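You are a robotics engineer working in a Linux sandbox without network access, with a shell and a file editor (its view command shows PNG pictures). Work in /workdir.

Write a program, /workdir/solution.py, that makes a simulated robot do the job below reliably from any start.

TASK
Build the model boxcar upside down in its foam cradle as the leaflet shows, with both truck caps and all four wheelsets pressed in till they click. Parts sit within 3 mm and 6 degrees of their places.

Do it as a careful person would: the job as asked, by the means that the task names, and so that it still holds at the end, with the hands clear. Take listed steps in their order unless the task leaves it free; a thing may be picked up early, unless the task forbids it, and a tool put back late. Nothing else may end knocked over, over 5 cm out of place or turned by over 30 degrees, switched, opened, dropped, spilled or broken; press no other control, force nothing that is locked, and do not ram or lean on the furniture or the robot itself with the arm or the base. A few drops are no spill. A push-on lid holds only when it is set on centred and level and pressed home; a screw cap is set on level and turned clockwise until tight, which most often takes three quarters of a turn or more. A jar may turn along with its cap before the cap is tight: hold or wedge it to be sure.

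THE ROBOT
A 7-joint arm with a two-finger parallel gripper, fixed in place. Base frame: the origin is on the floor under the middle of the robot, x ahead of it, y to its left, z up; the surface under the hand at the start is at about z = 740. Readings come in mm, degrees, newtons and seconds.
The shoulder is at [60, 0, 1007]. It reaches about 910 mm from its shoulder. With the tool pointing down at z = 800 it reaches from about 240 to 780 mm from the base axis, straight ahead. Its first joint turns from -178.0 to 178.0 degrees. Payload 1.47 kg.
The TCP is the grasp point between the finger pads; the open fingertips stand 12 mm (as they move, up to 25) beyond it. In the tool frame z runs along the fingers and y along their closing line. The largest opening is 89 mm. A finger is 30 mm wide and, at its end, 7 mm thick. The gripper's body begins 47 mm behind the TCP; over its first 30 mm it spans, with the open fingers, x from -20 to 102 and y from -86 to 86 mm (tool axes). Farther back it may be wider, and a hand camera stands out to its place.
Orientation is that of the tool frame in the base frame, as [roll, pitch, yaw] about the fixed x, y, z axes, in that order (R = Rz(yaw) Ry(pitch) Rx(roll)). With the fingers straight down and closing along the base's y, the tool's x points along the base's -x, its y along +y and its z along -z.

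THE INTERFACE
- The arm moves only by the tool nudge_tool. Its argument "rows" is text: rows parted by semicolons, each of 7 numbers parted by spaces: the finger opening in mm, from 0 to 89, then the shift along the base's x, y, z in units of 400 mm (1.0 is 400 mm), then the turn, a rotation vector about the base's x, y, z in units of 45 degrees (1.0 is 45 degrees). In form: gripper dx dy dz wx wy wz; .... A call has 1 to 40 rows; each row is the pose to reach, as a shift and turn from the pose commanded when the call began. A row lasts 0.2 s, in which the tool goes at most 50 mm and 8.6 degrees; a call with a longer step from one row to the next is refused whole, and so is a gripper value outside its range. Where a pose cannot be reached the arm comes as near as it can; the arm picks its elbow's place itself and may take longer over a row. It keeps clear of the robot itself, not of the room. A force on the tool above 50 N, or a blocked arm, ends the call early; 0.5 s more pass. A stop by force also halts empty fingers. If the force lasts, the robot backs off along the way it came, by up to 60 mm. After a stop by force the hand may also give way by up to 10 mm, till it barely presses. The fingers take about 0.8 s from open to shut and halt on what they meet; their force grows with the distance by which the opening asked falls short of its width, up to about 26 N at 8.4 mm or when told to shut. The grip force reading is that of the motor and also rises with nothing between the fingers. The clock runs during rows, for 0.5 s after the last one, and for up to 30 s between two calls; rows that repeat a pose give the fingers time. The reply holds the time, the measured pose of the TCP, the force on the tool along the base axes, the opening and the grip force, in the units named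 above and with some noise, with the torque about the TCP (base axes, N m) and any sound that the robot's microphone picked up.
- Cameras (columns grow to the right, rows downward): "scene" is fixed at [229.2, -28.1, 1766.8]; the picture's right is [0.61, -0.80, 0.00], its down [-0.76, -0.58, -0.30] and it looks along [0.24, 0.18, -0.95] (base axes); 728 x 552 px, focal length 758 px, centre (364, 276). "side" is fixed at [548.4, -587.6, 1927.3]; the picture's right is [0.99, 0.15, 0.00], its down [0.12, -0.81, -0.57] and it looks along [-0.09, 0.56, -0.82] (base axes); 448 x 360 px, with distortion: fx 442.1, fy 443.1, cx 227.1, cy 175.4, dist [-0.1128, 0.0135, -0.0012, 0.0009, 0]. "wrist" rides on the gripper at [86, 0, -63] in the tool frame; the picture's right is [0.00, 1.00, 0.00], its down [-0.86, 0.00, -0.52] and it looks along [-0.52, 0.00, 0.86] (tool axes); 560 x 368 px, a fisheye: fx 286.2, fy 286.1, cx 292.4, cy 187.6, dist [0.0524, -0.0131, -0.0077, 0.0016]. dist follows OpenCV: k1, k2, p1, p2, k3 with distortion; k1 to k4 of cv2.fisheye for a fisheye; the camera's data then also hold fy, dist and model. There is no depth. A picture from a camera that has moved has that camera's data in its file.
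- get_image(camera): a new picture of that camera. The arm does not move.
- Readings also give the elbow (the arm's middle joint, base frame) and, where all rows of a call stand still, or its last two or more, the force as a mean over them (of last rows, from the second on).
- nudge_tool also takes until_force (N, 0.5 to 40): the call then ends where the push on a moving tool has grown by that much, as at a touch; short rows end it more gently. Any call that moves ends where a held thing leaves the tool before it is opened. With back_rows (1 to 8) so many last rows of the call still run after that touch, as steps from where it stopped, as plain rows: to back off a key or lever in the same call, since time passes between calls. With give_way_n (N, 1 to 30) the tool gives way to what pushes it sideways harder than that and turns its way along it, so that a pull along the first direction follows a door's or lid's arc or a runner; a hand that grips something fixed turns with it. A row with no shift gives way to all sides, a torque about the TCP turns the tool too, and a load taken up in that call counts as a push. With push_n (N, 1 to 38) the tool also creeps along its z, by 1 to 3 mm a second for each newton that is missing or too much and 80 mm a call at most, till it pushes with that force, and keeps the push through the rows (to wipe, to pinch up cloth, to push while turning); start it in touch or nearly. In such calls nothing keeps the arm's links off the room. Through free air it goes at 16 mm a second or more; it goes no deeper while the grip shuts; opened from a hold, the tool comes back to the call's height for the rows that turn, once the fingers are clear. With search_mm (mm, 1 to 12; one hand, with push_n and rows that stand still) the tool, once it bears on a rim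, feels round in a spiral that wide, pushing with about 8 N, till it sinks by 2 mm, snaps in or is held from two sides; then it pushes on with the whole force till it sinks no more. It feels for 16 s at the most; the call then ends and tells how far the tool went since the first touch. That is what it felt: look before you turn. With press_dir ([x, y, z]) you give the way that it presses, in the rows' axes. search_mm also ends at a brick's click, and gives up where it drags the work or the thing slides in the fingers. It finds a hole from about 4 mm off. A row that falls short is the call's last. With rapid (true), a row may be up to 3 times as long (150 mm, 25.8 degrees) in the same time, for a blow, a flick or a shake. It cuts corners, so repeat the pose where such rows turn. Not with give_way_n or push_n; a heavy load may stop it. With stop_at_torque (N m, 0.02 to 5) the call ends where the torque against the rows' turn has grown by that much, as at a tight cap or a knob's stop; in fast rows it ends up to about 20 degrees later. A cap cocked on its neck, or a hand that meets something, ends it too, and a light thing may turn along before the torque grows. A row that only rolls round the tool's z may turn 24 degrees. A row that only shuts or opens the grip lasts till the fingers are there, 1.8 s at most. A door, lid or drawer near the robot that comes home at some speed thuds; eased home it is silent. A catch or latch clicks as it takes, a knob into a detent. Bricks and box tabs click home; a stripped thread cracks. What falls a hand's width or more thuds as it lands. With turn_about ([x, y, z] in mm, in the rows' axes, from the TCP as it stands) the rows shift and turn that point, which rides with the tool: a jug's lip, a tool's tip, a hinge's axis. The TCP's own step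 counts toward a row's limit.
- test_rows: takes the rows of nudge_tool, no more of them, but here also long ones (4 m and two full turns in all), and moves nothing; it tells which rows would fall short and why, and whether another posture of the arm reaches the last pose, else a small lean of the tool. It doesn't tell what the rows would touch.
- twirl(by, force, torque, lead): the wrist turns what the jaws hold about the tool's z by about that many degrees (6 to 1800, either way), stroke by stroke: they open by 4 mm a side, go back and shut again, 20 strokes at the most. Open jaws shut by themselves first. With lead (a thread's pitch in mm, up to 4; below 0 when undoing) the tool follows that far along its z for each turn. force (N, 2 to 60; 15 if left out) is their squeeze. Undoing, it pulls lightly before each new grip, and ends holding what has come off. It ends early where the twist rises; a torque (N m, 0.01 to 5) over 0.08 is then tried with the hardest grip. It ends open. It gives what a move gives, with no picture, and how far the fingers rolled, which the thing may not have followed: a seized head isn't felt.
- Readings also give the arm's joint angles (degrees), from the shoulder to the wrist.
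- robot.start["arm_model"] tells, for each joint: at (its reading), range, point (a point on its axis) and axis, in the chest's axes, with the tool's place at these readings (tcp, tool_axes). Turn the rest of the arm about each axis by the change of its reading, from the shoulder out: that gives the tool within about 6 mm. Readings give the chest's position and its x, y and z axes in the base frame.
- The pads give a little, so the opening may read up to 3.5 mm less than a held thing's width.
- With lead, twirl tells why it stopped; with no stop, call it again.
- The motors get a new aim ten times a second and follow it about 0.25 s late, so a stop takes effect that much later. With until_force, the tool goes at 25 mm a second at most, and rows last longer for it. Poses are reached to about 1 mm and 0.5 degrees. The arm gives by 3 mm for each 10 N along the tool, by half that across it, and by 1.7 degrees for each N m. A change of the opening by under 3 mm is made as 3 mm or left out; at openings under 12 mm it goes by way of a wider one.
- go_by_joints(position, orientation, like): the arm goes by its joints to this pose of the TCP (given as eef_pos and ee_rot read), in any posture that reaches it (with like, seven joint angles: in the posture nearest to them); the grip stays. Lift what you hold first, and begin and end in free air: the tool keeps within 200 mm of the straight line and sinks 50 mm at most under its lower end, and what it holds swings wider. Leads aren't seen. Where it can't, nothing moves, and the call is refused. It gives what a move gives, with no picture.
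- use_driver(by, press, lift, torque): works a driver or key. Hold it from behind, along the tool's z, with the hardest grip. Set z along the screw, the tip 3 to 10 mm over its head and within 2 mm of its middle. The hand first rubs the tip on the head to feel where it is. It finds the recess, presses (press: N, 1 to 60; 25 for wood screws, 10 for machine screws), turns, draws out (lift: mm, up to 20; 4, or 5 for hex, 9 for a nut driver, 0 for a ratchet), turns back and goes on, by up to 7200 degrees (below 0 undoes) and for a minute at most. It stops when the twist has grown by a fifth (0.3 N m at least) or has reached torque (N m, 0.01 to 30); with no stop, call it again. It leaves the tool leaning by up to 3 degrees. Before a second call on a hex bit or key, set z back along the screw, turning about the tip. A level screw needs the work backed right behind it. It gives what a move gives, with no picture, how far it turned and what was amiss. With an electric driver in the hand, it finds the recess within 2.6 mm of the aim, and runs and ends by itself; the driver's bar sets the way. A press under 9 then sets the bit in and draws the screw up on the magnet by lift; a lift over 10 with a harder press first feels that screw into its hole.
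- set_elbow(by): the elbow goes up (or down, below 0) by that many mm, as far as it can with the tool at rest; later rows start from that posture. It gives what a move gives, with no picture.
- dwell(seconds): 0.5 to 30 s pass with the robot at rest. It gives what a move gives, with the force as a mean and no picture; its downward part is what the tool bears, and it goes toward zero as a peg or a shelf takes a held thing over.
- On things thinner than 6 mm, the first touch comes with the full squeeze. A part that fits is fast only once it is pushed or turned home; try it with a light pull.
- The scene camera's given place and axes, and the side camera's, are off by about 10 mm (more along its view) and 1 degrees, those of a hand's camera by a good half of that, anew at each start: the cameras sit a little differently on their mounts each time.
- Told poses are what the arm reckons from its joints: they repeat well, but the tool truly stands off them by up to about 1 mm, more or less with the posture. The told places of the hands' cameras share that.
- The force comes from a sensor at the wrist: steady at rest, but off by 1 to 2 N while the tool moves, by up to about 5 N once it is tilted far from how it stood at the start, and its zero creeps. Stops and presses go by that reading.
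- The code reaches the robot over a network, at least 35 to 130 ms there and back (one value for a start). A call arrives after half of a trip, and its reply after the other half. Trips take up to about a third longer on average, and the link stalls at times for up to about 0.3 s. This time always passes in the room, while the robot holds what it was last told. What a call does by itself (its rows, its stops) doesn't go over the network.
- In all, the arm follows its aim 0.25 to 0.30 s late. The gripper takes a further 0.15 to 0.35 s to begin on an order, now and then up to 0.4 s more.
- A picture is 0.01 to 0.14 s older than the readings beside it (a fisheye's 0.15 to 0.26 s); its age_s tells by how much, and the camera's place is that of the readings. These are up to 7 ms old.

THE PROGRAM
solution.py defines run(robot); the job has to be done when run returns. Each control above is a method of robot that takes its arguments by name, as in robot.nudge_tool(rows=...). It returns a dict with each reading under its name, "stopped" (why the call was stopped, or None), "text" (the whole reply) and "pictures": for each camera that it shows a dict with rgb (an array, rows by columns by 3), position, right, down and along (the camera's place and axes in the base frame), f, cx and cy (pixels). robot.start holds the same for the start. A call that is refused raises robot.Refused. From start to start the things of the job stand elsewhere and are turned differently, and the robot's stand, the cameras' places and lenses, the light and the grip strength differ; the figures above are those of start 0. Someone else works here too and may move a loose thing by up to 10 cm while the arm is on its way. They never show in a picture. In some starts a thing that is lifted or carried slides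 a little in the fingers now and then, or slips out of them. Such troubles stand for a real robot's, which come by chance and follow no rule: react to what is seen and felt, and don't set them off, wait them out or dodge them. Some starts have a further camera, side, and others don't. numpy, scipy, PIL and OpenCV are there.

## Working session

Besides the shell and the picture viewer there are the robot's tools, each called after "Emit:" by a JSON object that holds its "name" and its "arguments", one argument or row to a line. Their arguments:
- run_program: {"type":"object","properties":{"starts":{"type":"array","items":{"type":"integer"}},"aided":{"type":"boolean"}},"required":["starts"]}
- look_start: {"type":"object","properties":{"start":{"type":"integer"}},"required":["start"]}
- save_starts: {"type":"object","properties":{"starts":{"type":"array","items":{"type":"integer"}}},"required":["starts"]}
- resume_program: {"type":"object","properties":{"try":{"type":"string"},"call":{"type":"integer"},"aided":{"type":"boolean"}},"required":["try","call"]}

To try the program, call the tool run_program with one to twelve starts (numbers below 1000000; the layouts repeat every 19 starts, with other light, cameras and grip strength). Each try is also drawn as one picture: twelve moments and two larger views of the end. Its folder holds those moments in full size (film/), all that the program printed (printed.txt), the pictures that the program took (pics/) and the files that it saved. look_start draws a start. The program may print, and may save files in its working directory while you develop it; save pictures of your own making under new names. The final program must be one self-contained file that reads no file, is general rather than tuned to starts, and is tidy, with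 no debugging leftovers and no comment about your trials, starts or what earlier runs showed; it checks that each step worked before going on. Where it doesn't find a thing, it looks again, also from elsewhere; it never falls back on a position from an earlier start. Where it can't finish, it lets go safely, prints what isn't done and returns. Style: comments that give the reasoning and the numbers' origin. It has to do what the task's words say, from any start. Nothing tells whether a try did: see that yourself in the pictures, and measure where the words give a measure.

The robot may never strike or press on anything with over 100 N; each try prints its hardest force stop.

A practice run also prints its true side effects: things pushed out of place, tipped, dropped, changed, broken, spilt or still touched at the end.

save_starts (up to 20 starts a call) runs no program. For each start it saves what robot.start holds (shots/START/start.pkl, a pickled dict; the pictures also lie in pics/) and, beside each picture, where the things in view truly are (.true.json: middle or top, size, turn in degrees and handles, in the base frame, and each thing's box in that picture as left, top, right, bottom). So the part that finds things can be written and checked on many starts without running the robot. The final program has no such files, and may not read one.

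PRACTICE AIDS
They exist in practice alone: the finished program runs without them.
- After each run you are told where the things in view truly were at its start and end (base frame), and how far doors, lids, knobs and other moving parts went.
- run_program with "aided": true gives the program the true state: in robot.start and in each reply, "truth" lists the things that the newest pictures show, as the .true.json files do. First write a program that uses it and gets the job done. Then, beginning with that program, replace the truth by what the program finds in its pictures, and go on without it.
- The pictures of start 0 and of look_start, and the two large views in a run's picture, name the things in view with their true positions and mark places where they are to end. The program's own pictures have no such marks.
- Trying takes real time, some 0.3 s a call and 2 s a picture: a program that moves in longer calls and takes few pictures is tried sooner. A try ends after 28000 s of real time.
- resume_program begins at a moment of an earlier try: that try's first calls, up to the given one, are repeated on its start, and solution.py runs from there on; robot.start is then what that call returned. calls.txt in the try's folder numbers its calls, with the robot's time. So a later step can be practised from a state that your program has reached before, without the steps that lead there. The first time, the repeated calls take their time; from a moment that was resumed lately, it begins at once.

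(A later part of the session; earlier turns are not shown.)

```bash
cd /workdir && cat src/d_fit.py src/e_room.py src/f_arm.py
```

```text
# ---------------------------------------------------------------- fitting shapes to pictures

class Guess:
    """A pose to be fitted, with the spread of what is known beforehand (mm and degrees, own axes)."""

    def __init__(self, T, spread):
        self.T, self.prior, self.spread = T.copy(), T.copy(), np.array(spread, float)


def told_pose(picture):
    axes = np.c_[picture["right"], picture["down"], picture["along"]]
    return pose(picture["position"], Rotation.from_matrix(axes).as_matrix())


class View:
    """A picture with its lens, the tool's pose and the opening of the fingers at that moment."""

    def __init__(self, picture, tool, mount, opening=None):
        self.rgb = np.asarray(picture["rgb"], np.float32)[..., :3]
        self.focal = np.array([picture["f"], picture.get("fy", picture["f"])])
        self.centre = np.array([picture["cx"], picture["cy"]])
        self.fisheye = picture.get("model") == "fisheye"
        self.dist = np.array(picture.get("dist", np.zeros(5)), float)
        self.tool, self.mount, self.opening = tool, mount, opening
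        self.slack = Guess(np.eye(4), [1e-4] * 6)
        # The root evens out the grain. Differences of hue count double: they have a third of the grain.
        tones = cv2.GaussianBlur(np.sqrt(self.rgb + 8) * 16, (0, 0), 0.5)
        self.tones = 2 * tones - tones.mean(-1, keepdims=True)

    def tensor(self):
        """The structure tensor: the local means of gx gx, gx gy and gy gy, over all colours."""
        gx, gy = (cv2.Sobel(self.tones, -1, *order) / 8 for order in ((1, 0), (0, 1)))
        return cv2.GaussianBlur(np.dstack([(a * b).sum(-1) for a, b in ((gx, gx), (gx, gy), (gy, gy))]), (0, 0), 1)

    def camera(self):
        return self.tool @ self.slack.T @ self.mount.T

    def project(self, points):
        """Pixels for points in the camera's frame."""
        x, z, k = points[..., :2], points[..., 2:], self.dist
        if self.fisheye:
            t = np.arctan2(norm(x)[..., None], z)
            q = unit(x) * t * (1 + k[0] * t**2 + k[1] * t**4 + k[2] * t**6 + k[3] * t**8)
        else:
            q = x / np.maximum(z, 1e-3)
            r2 = np.minimum(norm(q)[..., None] ** 2, 2.0)
            q = q * (1 + k[0] * r2 + k[1] * r2**2 + k[4] * r2**3)
        return q * self.focal + self.centre

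    def pixels(self, points):
        """Pixels for points in the base frame."""
        return self.project(apply(inv(self.camera()), points))

    def framed(self, uv, margin=3):
        height, width = self.rgb.shape[:2]
        inside = (uv >= margin).all(-1) & (uv <= np.array([width, height]) - 1 - margin).all(-1)
        # The fisheye's corners are black from about 1.05 focal lengths out.
        return inside & (norm((uv - self.centre) / self.focal) < 1.0)


def sample(image, uv):
    """Bilinear samples of a picture at an array of pixels."""
    x = np.clip(uv[..., 0], 0, image.shape[1] - 1.001)
    y = np.clip(uv[..., 1], 0, image.shape[0] - 1.001)
    i, j = y.astype(int), x.astype(int)
    a, b = (y - i)[..., None], (x - j)[..., None]
    return ((image[i, j] * (1 - b) + image[i, j + 1] * b) * (1 - a)
            + (image[i + 1, j] * (1 - b) + image[i + 1, j + 1] * b) * a)


def sharpness(tensor, normals, grain):
    """How much of the change in the picture runs along these normals, 0 to 1; little if it is faint."""
    (xx, xy, yy), (x, y) = np.moveaxis(tensor, -1, 0), np.moveaxis(normals, -1, 0)
    return (xx * x * x + 2 * xy * x * y + yy * y * y) / (xx + yy + grain)


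class Sighting:
    """One shape in one view. Its guess is in the tool's frame if it is held, else in the base frame.

    The screens are other sightings in that view which may stand in front of it.
    """

    def __init__(self, view, shape, guess, held=False, screens=()):
        self.view, self.shape, self.guess, self.held, self.screens = view, shape, guess, held, list(screens)

    def in_camera(self):
        camera = self.view.mount.T if self.held else self.view.camera()
        return inv(camera) @ self.guess.T

    def outline(self):
        """Finds the edge points in sight, their pixels, and the outward normals in the picture."""
        view, T = self.view, self.in_camera()
        rows, outer, self.index = self.shape.seen_edges(inv(T)[:3, 3])
        points = apply(T, rows[:, 0])
        uv = view.project(points)
        seen = view.framed(uv) & (points[:, 2] > 10)
        screens = [(s.shape, s.in_camera()) for s in self.screens]
        if view.opening is not None:
            screens.append((finger_screen(round(view.opening)), inv(view.mount.T)))
        for shape, S in screens:
            seen[seen] = ~shape.hides(apply(inv(S), points[seen]), inv(S)[:3, 3])
        rows, points, self.uv = rows[seen], points[seen], uv[seen]
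        self.points, self.outer, self.index = rows[:, 0], outer[seen], self.index[seen]
        along = view.project(points + 0.1 * rows[:, 1] @ T[:3, :3].T) - self.uv
        outward = view.project(points + 0.1 * (rows[:, 2] + rows[:, 3]) @ T[:3, :3].T) - self.uv
        self.normals = unit(along[:, ::-1] * [1, -1])
        self.normals *= np.where((self.normals * outward).sum(1) < 0, -1, 1)[:, None]
        # Points that crowd on one pixel (far or foreshortened edges) share a single vote.
        self.share = np.minimum(1.0, norm(along) * 10 * self.shape.spacing / 2)
        return self

    def contrast(self, steps):
        """The change of colour per pixel across each edge point, at these distances from it."""
        uv = self.uv[:, None] + self.normals[:, None] * steps[:, None]
        across = self.normals[:, None] * 0.5
        along = across[..., ::-1] * [2, -2]
        change = sum(sample(self.view.tones, uv + k * along + across)
                     - sample(self.view.tones, uv + k * along - across) for k in (-1, 0, 1))
        return norm(change) / 3

    def match(self, reach):
        """Pairs each edge point with the likeliest edge in the picture within so many pixels."""
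        self.outline()
        steps = np.arange(-np.ceil(reach) - 1, np.ceil(reach) + 1.1, 0.5)
        c = self.contrast(steps)
        peaks = (c[:, 1:-1] >= c[:, :-2]) & (c[:, 1:-1] > c[:, 2:])
        k = 1 + np.argmax(peaks * np.sqrt(c[:, 1:-1]) * np.exp(-(steps[1:-1] / reach) ** 2), axis=1)
        i = np.arange(len(k))
        before, peak, after = c[i, k - 1], c[i, k], c[i, k + 1]
        self.gaps = steps[k] + 0.25 * np.clip((after - before) / (2 * peak - before - after + 1e-6), -1, 1)
        self.targets = self.uv + self.normals * self.gaps[:, None]
        # Grain and soft shadows change by up to 3 levels a pixel, true edges by 6 and more.
        self.strength = peaks.any(1) * peak**4 / (peak**4 + 5.0**4)
        self.weights = self.strength * self.share * np.where(self.outer, 1.0, 0.3)

    def equations(self, scale):
        """The residuals, their robust weights, and their slopes by each guess that they depend on."""
        view, T = self.view, self.in_camera()
        points = apply(T, self.points)
        uv = view.project(points)
        residuals = ((self.targets - uv) * self.normals).sum(1)
        slope = np.stack([((view.project(points + 0.01 * e) - uv) * self.normals).sum(1) * 100
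                          for e in np.eye(3)], axis=1)

        def by_twist(frame):
            g = slope @ frame[:3, :3]
            return np.c_[g, np.radians(np.cross(apply(inv(frame), points), g))]

        slopes = {self.guess: by_twist(T), view.mount: -by_twist(np.eye(4))}
        if not self.held:
            slopes[view.slack] = -by_twist(inv(view.mount.T))
        return residuals, self.weights / (1 + (residuals / scale) ** 2) ** 2, slopes

    def leads(self, moves):
        """Poses, of those that these moves lead to, that put the most of the shape on edges; best first."""
        if not len(self.outline().points):
            return
        start, moves = self.guess.T, np.array(moves)
        every = len(self.points) // 200 + 1
        points = np.c_[self.points, np.ones(len(self.points))][::every]
        uv = self.view.project(np.einsum("nij,mj->nmi", (self.in_camera() @ moves)[:, :3], points))
        tensor = cv2.remap(self.view.tensor, uv.astype(np.float32), None, cv2.INTER_LINEAR)
        scores = sharpness(tensor, self.normals[::every], 20) ** 2 @ self.share[::every]
        while scores.max() > 0:
            best = scores.argmax()
            yield start @ moves[best]
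            scores[norm(uv - uv[best]).max(1) < 5] = 0

    def hunt(self, moves, tries=3):
        """Fits the guess from where it is and from the best leads, and keeps the likeliest outcome."""
        guess, start, results = self.guess, self.guess.T, []
        for T in [start, *itertools.islice(self.leads(moves), tries)]:
            guess.T = guess.prior = T
            fit([self], [guess], (3, 2, 1.5))
            results.append((self.evidence() - 2 * min(norm((guess.T - start)[:3, 3]), 2), guess.T))
        guess.T = guess.prior = max(results, key=lambda result: result[0])[1]

    def swivel(self, reach):
        """Turns the guess about its z to where the shape lies best on the edges."""
        self.guess.T = self.guess.prior = next(self.leads([flat(yaw=yaw) for yaw in range(-reach, reach + 1)]), self.guess.T)

    def evidence(self):
        """A vote for each edge point that lies on an edge of its own direction, and some off for the others."""
        self.match(1.5)
        aligned = sharpness(sample(self.view.tensor, self.targets), self.normals, 4)
        return self.share @ (self.strength * aligned * np.exp(-self.gaps**2) - 0.25)

    def agreement(self):
        """The share of the outline that lies within about a pixel of an edge in the picture."""
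        self.match(1.5)
        votes = self.share * self.outer
        return (votes * self.strength * np.exp(-self.gaps**2 / 2)).sum() / max(votes.sum(), 8.0)


def fit(sightings, guesses, reaches=(5, 3, 2, 1.5, 1.5)):
    """Moves the guesses till the shapes lie on their edges: Gauss-Newton with a shrinking search."""
    at = {g: slice(6 * k, 6 * k + 6) for k, g in enumerate(guesses)}
    for reach in reaches:
        for sighting in sightings:
            sighting.match(reach)
        for _ in range(3):
            H = np.diag(np.concatenate([g.spread**-2.0 for g in guesses]))
            b = H @ np.concatenate([untwist(inv(g.T) @ g.prior) for g in guesses])
            for sighting in sightings:
                residuals, weights, slopes = sighting.equations(0.8 * reach)
                slopes = {g: J for g, J in slopes.items() if g in at}
                for g, J in slopes.items():
                    b[at[g]] += J.T @ (weights * residuals)
                    for h, K in slopes.items():
                        H[at[g], at[h]] += J.T @ (K * weights[:, None])
            step = np.linalg.solve(H, b)
            for g in guesses:
                g.T = g.T @ twist(step[at[g]])
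    return np.sqrt(np.diag(np.linalg.inv(H))).reshape(-1, 6)


# ---------------------------------------------------------------- clearance
# A block is a box in space, as four rows: its middle and its three half edges.

def block(x0, x1, y0, y1, z0, z1):
    low, high = np.array([x0, y0, z0], float), np.array([x1, y1, z1], float)
    return np.vstack([(low + high) / 2, np.diag(abs(high - low) / 2)])


def placed(T, blocks):
    moved = np.reshape(blocks, (-1, 4, 3)) @ T[:3, :3].T
    moved[:, 0] += T[:3, 3]
    return moved


def bounds(solid):
    return block(*np.c_[solid.corners.min(0), solid.corners.max(0)].ravel())


@functools.lru_cache(None)
def blocks_of(shape):
    return np.array([bounds(solid) for solid in shape.solids])


def parting(a, b, axes):
    """The widest gap between blocks a and b along any of these axes; below 0 where they overlap."""
    def along(rows):
        return abs(axes @ np.swapaxes(rows, -1, -2)).sum(-1)

    gaps = along(a[..., :1, :] - b[..., :1, :]) - along(a[..., 1:, :]) - along(b[..., 1:, :])
    return np.where(norm(axes) > 0.5, gaps, -np.inf).max(-1)


def clearance(moving, standing, enough=25.0):
    """The least gap between two sets of blocks, by the separating axis test."""
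    near = parting(moving[:, None], standing[None], unit(standing[None, :, 1:])) < enough
    if not near.any():
        return enough
    a, b = (blocks[k] for blocks, k in zip((moving, standing), np.nonzero(near)))
    A, B = unit(a[:, 1:]), unit(b[:, 1:])
    across = np.cross(A[:, :, None], B[:, None]).reshape(-1, 9, 3)
    across = unit(across) * (norm(across) > 1e-3)[..., None]
    return min(enough, parting(a, b, np.concatenate([A, B, across], axis=1)).min())


@functools.lru_cache(256)
def finger_blocks(opening):
    tip, y = tip_length(opening), opening / 2
    return np.array([block(-15, 15, s * y, s * (y + thick), tip - top, tip - foot)
                     for s in SIDES for foot, top, thick in FINGER])


SHOULDER = np.array([60.0, 0.0, 1007.0])


class Posture:
    """How the arm stands, with its elbow up, for a pose of the tool. The sizes are the arm model's."""

    UPPER_ARM, FOREARM = 297.7, 351.2  # from axis to axis
    # The palm, the camera, the last joint and the wrist's bend; measured from afar, with 4 mm to spare.
    HAND = np.array([block(-24, 24, -58, 58, -77, -45), block(-44, 44, -61, 61, -150, -77),
                     block(0, 105, -24, 24, -100, -45), block(-52, 52, -52, 52, -300, -150)])
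    WRIST = block(-50, 70, -55, 55, -50, 55)
    LINK = block(-48, 48, -108, 55, -330, 48)  # the forearm bows out to the right

    def __init__(self, tool):
        self.tool, along = tool, tool[:3, 2]
        # The wrist bends about an axis 247 mm up the tool and 76 mm off it, towards the forearm.
        centre = foot = tool[:3, 3] - 247 * along
        for _ in range(4):
            ray = centre - SHOULDER
            span, outward = norm(ray), unit(ray * [1, 1, 0])
            cosine = (self.FOREARM**2 + span**2 - self.UPPER_ARM**2) / (2 * self.FOREARM * span)
            # The forearm's axis runs 12.75 degrees steeper than the line from the elbow to the wrist.
            slope = np.arccos(min(cosine, 1)) + np.radians(12.75) - np.arcsin(ray[2] / span)
            forearm = outward * np.cos(slope) - UP * np.sin(slope)
            offset = unit(forearm - along * (forearm @ along))
            centre = foot - 76 * offset
        self.centre, self.outward, self.forearm, self.offset = centre, outward, forearm, offset
        self.left = cross(offset, along)
        self.wind = np.degrees(np.arctan2(-offset @ tool[:3, 1], offset @ tool[:3, 0]))  # the last joint
        # The arm spans 649 mm when straight. A wrist that is nearly straight or rolled over may flip,
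        # which would swing the forearm about.
        self.sound = (150 < span < 636 and forearm @ along < np.cos(np.radians(15))
                      and self.left @ cross(UP, outward) > 0)

    def blocks(self, opening):
        wrist = pose(self.centre, np.c_[self.offset, self.left, -self.tool[:3, 2]])
        link = pose(self.centre, np.c_[cross(self.left, self.forearm), self.left, self.forearm])
        return np.vstack([placed(self.tool, np.vstack([finger_blocks(opening), self.HAND])),
                          placed(wrist, self.WRIST), placed(link, self.LINK)])


# The cradle is fixed to the bench, so the furniture is known once the body has been found. The
# bench's frame lies on the table under the body's middle, with x along the body to the right and
# y towards the wall. Each block has about 5 mm to spare.
TABLE_LOW, TABLE_HIGH = np.array([-395.0, -214.0]), np.array([430.0, 207.0])
CRADLE = np.array([block(-126, 126, -40, 40, 0, 29), block(-115, 115, -29, 29, 0, BODY_HEIGHT)]
                  + [block(s * POST - 4, s * POST + 4, -4, 4, 0, BODY_HEIGHT + POST_HEIGHT) for s in SIDES])
FURNITURE = np.array([
    block(-900, 1200, 202, 400, -700, 1200),  # wall
    block(-900, -410, -215, 400, -700, 1200),  # shelving on the left
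    block(429, 700, -43, 2, 0, 90), block(429, 700, 28, 75, 0, 118),  # bridge piers on the right
    block(440, 700, -120, -70, 0, 66), block(478, 700, -214, -120, 0, 90),  # abutment, signal
    block(490, 1200, -70, 207, 0, 330)])  # the next kit with its leaflet
TABLE_TOP = block(-410, 1200, -214, 207, -60, -3)  # sunk by 3 mm, as fingertips may come right down

# The leaflet leans back by 18 degrees. Its frame lies on the middle of its foot, with z up the sheet.
LEAFLET_LEAN = pose(turn=spin("x", -18))
LEAFLET_WIDTH, LEAFLET_HEIGHT = 420.0, 305.0


def leaflet_blocks(foot, spare=4.0):
    """The sheet, and its prop behind it as four steps."""
    x = LEAFLET_WIDTH / 2 + spare
    prop = [block(-x, x, 23 * k + 25, 140, 0, 72 * k + 72) for k in range(4)]
    return np.vstack([placed(foot @ LEAFLET_LEAN, block(-x, x, -3, 30, 0, LEAFLET_HEIGHT + 4)), placed(foot, prop)])


# ---------------------------------------------------------------- the arm

class Trouble(Exception):
    """A step did not work; the text says why."""


def swing_and_heading(tool):
    """Splits the tool's turn into a heading, followed by a swing (a rotation vector) off the plumb."""
    axis = np.cross(-UP, tool[:3, 2])
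    swing = unit(axis) * np.arctan2(norm(axis), -tool[2, 2])
    return swing, yaw_of(Rotation.from_rotvec(-swing).as_matrix() @ tool[:3, :3])


def stride(start, end, step, wound=None):
    """Poses from start (left out) to end, turning the way that keeps the last joint in its range."""
    (swing0, heading0), (swing1, heading1) = swing_and_heading(start), swing_and_heading(end)
    wind0, wind1 = Posture(start).wind, Posture(end).wind
    if wound is not None:
        wind0 = wound + wrap(wind0 - wound)
    # Heading and wind add up to the arm's bearing, which changes by less than half a turn.
    turn = wrap(heading1 + wind1 - heading0 - wind0) + wind0 - wind1
    if abs(wrap(heading1 - heading0)) < 8:
        turn = wrap(heading1 - heading0)
    degrees = np.hypot(turn, np.degrees(norm(swing1 - swing0)))
    count = int(max(1, np.ceil(norm(end[:3, 3] - start[:3, 3]) / step), np.ceil(degrees / 7)))
    return [pose(start[:3, 3] + t * (end - start)[:3, 3],
                 Rotation.from_rotvec(swing0 + t * (swing1 - swing0)).as_matrix() @ downward(heading0 + t * turn))
            for t in np.arange(1, count + 1) / count]


class Arm:
    """Moves in absolute poses. The robot's rows count from the pose last commanded, the aim."""

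    def __init__(self, robot):
        self.robot, self.heard, self.knocks = robot, [], 0
        self.note(robot.start)
        self.aim, self.opening = self.tool, min(89.0, self.width)
        self.told_mount = inv(self.tool) @ told_pose(robot.start["pictures"]["wrist"])
        self.mount = Guess(self.told_mount, [8, 8, 8, 0.6, 0.6, 0.6])

    def note(self, reply):
        self.tool = pose(reply["eef_pos"], Rotation.from_euler("xyz", reply["ee_rot"], degrees=True).as_matrix())
        self.width, self.stopped = reply["width"], reply["stopped"]
        self.wound, self.elbow = reply["joint angles"][6], np.array(reply["elbow"])
        self.heard += re.findall("snap|click|pop", str(reply.get("heard")))

    def rows(self, poses):
        rows, last = [], np.zeros(3)
        for T in poses:
            turn = Rotation.from_matrix(T[:3, :3] @ self.aim[:3, :3].T).as_rotvec(degrees=True)
            # Past half a turn the rotation vector has to run on, not flip over.
            last = min(turn, turn - 360 * unit(turn), key=lambda vector: norm(vector - last))
            values = (self.opening, *(T[:3, 3] - self.aim[:3, 3]) / 400, *last / 45)
            rows.append(" ".join(f"{value:.6f}" for value in values))
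        return "; ".join(rows)

    def can_follow(self, poses):
        every = len(poses) // 40 + 1
        return "would fall short" not in self.robot.test_rows(rows=self.rows(poses[::-every][::-1]))["text"]

    def follow(self, poses, **options):
        """Runs through the poses, a row each, and tells whether nothing ended that early."""
        for k in range(0, len(poses), 36):
            some = poses[k:k + 36]
            self.note(self.robot.nudge_tool(rows=self.rows(some), **options))
            start, self.aim = self.aim, some[-1]
            miss = untwist(inv(self.aim) @ self.tool)
            if "on the row's line" in str(self.stopped):
                # Such moves are straight, and the aim stays on their line, as far along as the tool got.
                way = unit((self.aim - start)[:3, 3])
                self.aim = shifted(self.aim, way * (way @ (self.tool - self.aim)[:3, 3]))
                return False
            if self.stopped or norm(miss[:3]) > 4 or norm(miss[3:]) > 3:
                self.aim = self.tool
                if re.search("blocked|passed its limit", str(self.stopped)):
                    self.back_out([start] + some)
                return False
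        return True

    def back_out(self, way):
        """After a knock, goes back a little along the way it came, which is known to be free."""
        reached = np.argmin([norm(untwist(inv(T) @ self.tool) * [1, 1, 1, 4, 4, 4]) for T in way])
        rows = []
        for T in way[max(0, reached - 2):max(1, reached)][::-1]:
            rows += stride(rows[-1] if rows else self.aim, T, 15)
        self.note(self.robot.nudge_tool(rows=self.rows(rows)))
        self.aim, self.knocks = self.tool, self.knocks + 1
        if self.knocks == 3:
            raise Trouble("the arm keeps meeting something that it hasn't seen")

    def go(self, goal, step=30, rest=1, **options):
        return self.follow(stride(self.aim, goal, step, self.wound) + [goal] * rest, **options)

    def rise(self, height, step=15):
        return self.go(shifted(self.aim, height * UP), step)

    def feel(self, shift, force, step=1.0):
        """Shifts by this much at most, and tells whether it met that force on the way."""
        self.go(shifted(self.aim, shift), step, rest=0, until_force=force)
        return bool(self.stopped)

    def push(self, force, **options):
        """Pushes along the fingers with this force. The aim sinks meanwhile, by the arm's give."""
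        self.note(self.robot.nudge_tool(rows=self.rows([self.aim] * 4), push_n=force, **options))

    def ease_off(self, height):
        """Rises from a push, and takes the aim afresh from where the arm then is."""
        self.note(self.robot.nudge_tool(rows=self.rows([shifted(self.aim, k * UP) for k in np.linspace(2, height, 8)]
                                                       + [shifted(self.aim, height * UP)] * 2)))
        self.aim = self.tool

    def jaws(self, opening):
        self.opening = float(np.clip(opening, 0, 89))
        return self.follow([self.aim] * 3)

    def look(self):
        picture = self.robot.get_image(camera="wrist")["pictures"]["wrist"]
        return View(picture, told_pose(picture) @ inv(self.told_mount), self.mount, self.width)
```

```bash
cd /workdir && cat src/g_pilot.py src/j_survey.py src/l_main.py src/z_log.py src/y0.py
```

```text
# ---------------------------------------------------------------- ways over the bench

class Thing:
    """A part of the kit where it was last seen. It is askew unless it stands upright on the table.

    It is sure once pictures from several sides have told how it lies; not sure (False) once there
    is reason for doubt; and neither (None) while it has just been seen from above.
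    """

    def __init__(self, kind, T, score=1.0, fitted=False):
        self.kind, self.T, self.score, self.fitted = kind, T, score, fitted
        self.askew, self.sure = False, None

    def middle(self):
        return apply(self.T, self.kind.middle)

    def blocks(self):
        return placed(self.T, blocks_of(self.kind.shape))

    def overlaps(self, other):
        """Whether the two can't both be there. Parts may lie on the holder."""
        if (self.kind is HOLDER) != (other.kind is HOLDER):
            return False
        twins = self.kind is other.kind and norm(self.middle() - other.middle()) < 10
        return twins or clearance(self.blocks(), other.blocks()) < -3


class Bench:
    """What is known of the workplace."""

    def __init__(self, body):
        self.set_body(body)
        self.leaflet = None
        self.things = []

    def set_body(self, body):
        # The wall is on the far side from the robot.
        if apply(inv(body), SHOULDER)[1] > 0:
            body = body @ flat(yaw=180)
        self.body, self.frame = body, body @ flat(z=-BODY_HEIGHT)
        self.level = self.frame[2, 3]
        xs, ys = (np.arange(low + 5, high, 15.0) for low, high in zip(TABLE_LOW, TABLE_HIGH))
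        self.cells = apply(self.frame, grid_of(xs, ys))
        self.unseen = np.ones(self.cells.shape[:2])

    def leaflet_blocks(self):
        if self.leaflet is None:  # till it is measured, all the room behind the cradle is its own
            return leaflet_blocks(self.frame @ flat(y=45), spare=120)
        return leaflet_blocks(self.leaflet)

    def fixed_blocks(self):
        return np.vstack([placed(self.frame, np.vstack([[TABLE_TOP], CRADLE, FURNITURE])), self.leaflet_blocks()])

    def blocks(self, without=()):
        return np.vstack([self.fixed_blocks()] + [t.blocks() for t in self.things if t not in without])

    def loose(self, kind):
        return [thing for thing in self.things if thing.kind is kind and not thing.fitted]

    def forget(self, thing):
        self.things = [other for other in self.things if other is not thing]

    def over_table(self, points, margin=0.0):
        xy = apply(inv(self.frame), points)[..., :2]
        return (xy > TABLE_LOW + margin).all(-1) & (xy < TABLE_HIGH - margin).all(-1)


def least(values, floor):
    """The least of the values, or None as soon as one is under the floor."""
    result = np.inf
    for value in values:
        if value < floor:
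            return None
        result = min(result, value)
    return result


class Pilot:
    """Takes the hand, and what it holds, from place to place without touching anything."""

    def __init__(self, arm, bench):
        self.arm, self.bench = arm, bench
        self.held, self.in_hand = None, None  # the thing, and its pose in the tool's frame

    def gap(self, posture, opening, obstacles):
        moving = posture.blocks(opening)
        if self.held:
            moving = np.vstack([moving, placed(posture.tool @ self.in_hand, blocks_of(self.held.kind.shape))])
        return clearance(moving, obstacles)

    def ways(self, start, goal):
        """Lists of corners, straight over or by way of the bench's front, the best first."""
        def raised(T, height):
            return shifted(T, max(0.0, self.bench.level + height - T[2, 3]) * UP)

        def plumb(T):
            """The tool swung upright under the wrist."""
            return pose((T[:3, 3] - 247 * T[:3, 2]) * [1, 1, 0] + T[2, 3] * UP, downward(swing_and_heading(T)[1]))

        def in_front(T, height, y, upright):
            """Two corners: forward from T, as it is or swinging upright, and from there to the height."""
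            x, _, z = apply(inv(self.bench.frame), T[:3, 3])
            return [pose(apply(self.bench.frame, (np.clip(x, -250, 250), y, level)), turned[:3, :3])
                    for level, turned in ((z, plumb(T) if upright else T), (height, plumb(T)))]

        def cost(corners):
            # A part is carried low, so that it has not far to fall.
            places = np.array([T[:3, 3] for T in [start] + corners])
            heights = (places[1:, 2] + places[:-1, 2]) / 2 - self.bench.level
            return norm(np.diff(places, axis=0)) @ (heights - 45 if self.held else np.ones(len(heights)))

        ways = []
        # With the TCP 72 mm up, the fingertips and a held part pass over all that lies on the table.
        for height in (72, 90, 110, 135, 170, 220):
            first, last = raised(start, height), raised(goal, height)
            ways += [[first, last, goal], [first, plumb(first), plumb(last), last, goal]]
            for y, upright in itertools.product((-85, -140), (True, False)):
                leave, enter = in_front(first, height, y, upright), in_front(last, height, y, upright)[::-1]
                ways += [[first, *between, last, goal] for between in (enter, leave, leave + enter)]
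        return sorted(ways, key=cost)

    def route(self, goal, opening):
        """The rows of the best way that is clear and in reach, or None."""
        arm, obstacles = self.arm, self.bench.blocks(without=[self.held])
        start = Posture(arm.aim)
        first, last = (self.gap(posture, opening, obstacles) for posture in (start, Posture(goal)))
        if last < 0:
            return None

        def gap_at(T):
            """A start that seems to be within something is forgiven, but less so with each millimetre from it."""
            posture, forgiven = Posture(T), max(0.0, -first - norm((T - arm.aim)[:3, 3]) / 5)
            return self.gap(posture, opening, obstacles) + forgiven if posture.sound or not start.sound else -np.inf

        tight, refused = min(12.0, max(0.0, first) - 1, last - 1), 0
        for corners in self.ways(arm.aim, goal):
            rows = []
            for a, b in zip([arm.aim] + corners, corners):
                if np.allclose(a, b, atol=1e-3):
                    continue
                wound = None if rows else arm.wound
                # The hand turns only with 12 mm to spare; it enters and leaves a tight spot straight and slowly.
                turns = norm(untwist(inv(a) @ b)[3:]) > 8
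                gap = least(map(gap_at, stride(a, b, 10, wound)), 12 if turns else tight)
                if gap is None:
                    break
                rows += stride(a, b, 32 if gap >= 12 else 14, wound) + [b]  # the repeat keeps the corner from being cut
            else:
                if not rows or arm.can_follow(rows):
                    return rows + [goal]
                refused += 1
                if refused == 3:
                    break
        return None

    def travel(self, goal, opening=None):
        """Goes there by a clear way, if there is one, and tells whether it arrived."""
        arm = self.arm
        for _ in range(3):
            self.raise_elbow()
            rows = self.route(goal, arm.width if opening is None else min(opening, arm.width))
            if rows is None:
                return False
            if opening is not None and opening < arm.opening:
                arm.jaws(opening)
            if arm.follow(rows):
                if opening is not None and opening != arm.opening:
                    arm.jaws(opening)
                return True
            # The robot tells of a lost part up to a call late, which is no reason to stay.
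            if self.held or "left the tool" not in str(arm.stopped):
                break
        return False

    def raise_elbow(self):
        """The arm lets its elbow drift sideways, but ways are planned for an elbow that is up."""
        if abs(cross(UP, Posture(self.arm.tool).outward) @ (self.arm.elbow - SHOULDER)) > 45:
            self.arm.note(self.arm.robot.set_elbow(by=100))

    def leave_shelving(self):
        """The hand may start among the shelves, behind their front post. It swings out round that."""
        poses = [self.arm.aim]
        while True:
            x, y, _ = apply(inv(self.bench.frame), poses[-1][:3, 3])
            if x > -250:
                break
            way = cross(Posture(poses[-1]).outward, UP) if y > -150 and x < -320 else self.bench.frame[:3, 0]
            poses.append(shifted(poses[-1], 15 * way))
        self.arm.follow(poses[1:])

    def viewpoints(self, point, distance, heading=None, side=UP):
        """Poses that show this point, best first: from that side, with the camera towards that heading."""
        camera = self.arm.mount.T[:3, 3]
        wish = swing_and_heading(self.arm.aim)[1] if heading is None else heading
        outward = np.cross(unit((point - SHOULDER) * [1, 1, 0]), UP)
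        options = []
        for turn, pitch, lean in itertools.product(range(0, 360, 30), (0, 20), (0, 15, 30)):
            axes = Rotation.from_rotvec(lean * outward, degrees=True).as_matrix()
            axes = axes @ downward(wish + turn) @ spin("y", pitch)
            for aside in (0,) if side is UP else (0, -25, 25):
                # The fingers leave the picture free from -6 to 43 degrees off the tool's z.
                sight = axes @ spin("x", aside) @ spin("y", -20) @ UP
                slant = np.degrees(np.arccos(min(1, -sight @ side)))
                cost = slant + 0.3 * lean + abs(wrap(turn)) * (0.05 if heading is None else 0.5)
                options.append((cost, pose(point - distance * sight - axes @ camera, axes)))
        obstacles = self.bench.blocks(without=[self.held])
        for _, T in sorted(options, key=lambda option: option[0]):
            posture = Posture(T)
            if posture.sound and abs(posture.wind) < 135 and self.gap(posture, 89, obstacles) > 20:
                yield T

    def look_at(self, point, distance, heading=None, side=UP):
        """A picture of this point from about so far away, or None where the hand can't get to see it."""
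        for T in itertools.islice(self.viewpoints(point, distance, heading, side), 4):
            if self.travel(T, 89):
                return self.arm.look()
        return None


# ---------------------------------------------------------------- getting to know the bench

TABLE_HEIGHT = 740.0  # as told; the body is then touched to get its true height


def first_glance(pictures):
    """The body's rough pose from the pictures of cameras that have not been calibrated."""
    views = [View(picture, told_pose(picture), Guess(np.eye(4), np.ones(6))) for picture in pictures]
    return red_oblong(views, TABLE_HEIGHT + BODY_HEIGHT)


def locate_body(arm):
    """Finds the body, and with it the true mount of the hand's camera: (pilot, views, body in each)."""
    body, _ = first_glance(arm.robot.start["pictures"].values())
    pilot, views, found = Pilot(arm, Bench(body)), [], []
    bench = pilot.bench
    pilot.leave_shelving()
    # Views from opposite sides tell an offset of the camera from an offset of the body.
    for distance, turn in ((260, 90), (190, 0), (190, 180), (260, 0), (260, 180)):
        view = pilot.look_at(bench.body[:3, 3], distance, yaw_of(bench.body) + turn)
        seen = body_in(view, bench.body) if view else None
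        if seen is not None:
            if not found:
                bench.set_body(flat(*seen[:2, 3], bench.body[2, 3], yaw_of(seen)))
            found.append((view, inv(view.camera()) @ seen))
        if len(found) == 3:
            break
    else:
        raise Trouble("the boxcar's body was not found")
    bench.set_body(calibrate(found, arm.mount, bench.body)[0])
    above = bench.body @ pose((0, 0, tip_length(0) + 12), downward(180))
    if not (pilot.travel(above, 0) and arm.feel(-22 * UP, TOUCH)):
        raise Trouble("the body could not be touched")
    touched = flat(*bench.body[:2, 3], arm.tool[2, 3] - tip_length(0), yaw_of(bench.body))
    arm.rise(30)
    arm.jaws(89)
    bench.set_body(calibrate(found, arm.mount, touched)[0])
    return pilot, found


def survey(pilot, found):
    """Looks over the whole table. The far views of the body also fix its heading better."""
    bench, views = pilot.bench, []
    # Six views from 270 mm cover the table; the first and the last take in the leaflet's corners.
    for x, y in ((-290, 80), (-280, -110), (-90, -120), (110, -120), (310, -110), (320, 80)):
        views.append(pilot.look_at(apply(bench.frame, (x, y, 0)), 270))
    views = [view for view in views if view]
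    found = found + [(view, inv(view.camera()) @ bench.body) for view in views]
    bench.set_body(calibrate(found, pilot.arm.mount, bench.body)[0])
    views = [view for view, _ in found]
    for x, y, distance in ((-250, 40, 330), (250, 40, 330), (-200, 20, 230), (200, 20, 230)):
        leaflet, sure = find_leaflet(views, bench)
        if sure:
            break
        view = pilot.look_at(apply(bench.frame, (x, y, 0)), distance)
        views += [view] if view else []
    bench.leaflet = leaflet
    for view in views[3:]:
        notice(view, bench)


def sweep(pilot, near, distance):
    """Pictures of the table where it is marked as unseen, from near this point outwards."""
    bench = pilot.bench
    free = ~hidden(bench.cells + UP, bench.frame[:3, 3] + 1e5 * UP, bench.fixed_blocks())
    point = near
    for _ in range(14):
        bench.unseen[norm(bench.cells - point) < 40] = 0
        view = pilot.look_at(point, distance)
        if view:
            yield view
        unseen = cv2.GaussianBlur(bench.unseen * free, (0, 0), 3) * bench.unseen * free
        if unseen.max() < 0.05:
            return
        point = bench.cells.reshape(-1, 3)[(unseen * np.exp(-norm(bench.cells - near) / 80)).argmax()]


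def search(pilot, kind, near, fallen):
    """Looks near a point, then everywhere again from other heights, till it has found one more such part.

    A part that has fallen may lie any way up, so what has its colour is examined from several sides.
    """
    bench, known = pilot.bench, pilot.bench.loose(kind)
    near = near * [1, 1, 0] + bench.level * UP
    bench.unseen[norm(bench.cells - near) < 170] = 1
    leads, tried = [], []
    for distance, examinations in ((250, 2 * fallen), (230, 4), (180, 3)):
        for view in sweep(pilot, near, distance):
            plan = notice(view, bench)
            new = [thing for thing in bench.loose(kind) if thing not in known and thing.score > 0.45]
            dbg('search', kind.name, apply(inv(bench.frame), view.camera()[:3, 3])[:2], [round(t.score, 2) for t in new])
            if new:
                return True
            # Most parts come to rest within some 120 mm of where they fell.
            leads += [(strength / (1 + (norm((point - near)[:2]) / 150) ** 2), point)
                      for strength, point in hints(kind, plan, bench) if strength > 0.2]
        for _ in range(examinations):
            leads = [(strength, point) for strength, point in leads if all(norm(point - other) > 35 for other in tried)]
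            if leads:
                tried.append(max(leads, key=lambda lead: lead[0])[1])
                if examine(pilot, kind, tried[-1]):
                    return True
        bench.unseen[:] = 1
    return False

# ---------------------------------------------------------------- the job

def stand_clear(builder):
    """Lets go of what may still be in the hand, on the table if it can, and takes the hand away."""
    arm, pilot, bench = builder.arm, builder.pilot, builder.bench
    try:
        if builder.picker.holds():
            builder.picker.set_down()
    except Trouble:
        arm.feel((bench.level - arm.tool[2, 3]) * UP, TOUCH, 4)
        pilot.held = None
        arm.jaws(arm.width + 12)
    if not pilot.look_at(bench.body[:3, 3], 280):
        arm.rise(40)


def run(robot):
    builder = None
    try:
        pilot, found = locate_body(Arm(robot))
        survey(pilot, found)
        builder = Builder(pilot)
        bench = pilot.bench; NOTE['body'] = bench.body; NOTE['mount'] = pilot.arm.mount.T; NOTE['told'] = pilot.arm.told_mount; NOTE['leaflet'] = bench.leaflet; snap(pilot); dbg('things', [(t.kind.name[:7], round(t.score, 2)) for t in bench.things]); HOOK(builder)
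        builder.build()
    except (Trouble, robot.Refused) as trouble:
        print(f"Stopped: {trouble}.")
    undone = builder.unfinished() if builder else [str(seat) for seat in leaflet_steps()]
    print("Not done: " + ", ".join(undone) + "." if undone else "The boxcar is built.")
    if builder:
        stand_clear(builder)


# ---- development only
import pickle, time, traceback
NOTE = {}; _LOG = []
np.set_printoptions(precision=2, suppress=True, linewidth=200, legacy='1.25')
class Logged:
    def __init__(self, robot):
        self.robot, self.start, self.Refused, self.log = robot, robot.start, robot.Refused, []
    def __getattr__(self, name):
        def call(**kw):
            r = getattr(self.robot, name)(**kw)
            self.log.append((name, kw, r))
            return r
        return call
_out = open('dev.txt', 'w')
def dbg(*a):
    print(len(_LOG[0].log), *a, file=_out); _out.flush()
_run = run
def run(robot):
    r = Logged(robot); _LOG.append(r); t = time.process_time()
    try:
        _run(r)
    finally:
        print('cpu', round(time.process_time() - t), 'calls', len(r.log), 'pics', sum(n == 'get_image' for n, _, _ in r.log))
        pickle.dump(dict(start=r.start, log=r.log, note=NOTE), open('log.pkl', 'wb'))
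def snap(pilot):
    NOTE.setdefault('states', []).append((len(pilot.arm.robot.log), [(t.kind.name, t.T, t.score, t.fitted) for t in pilot.bench.things]))
def HOOK(builder): pass
```

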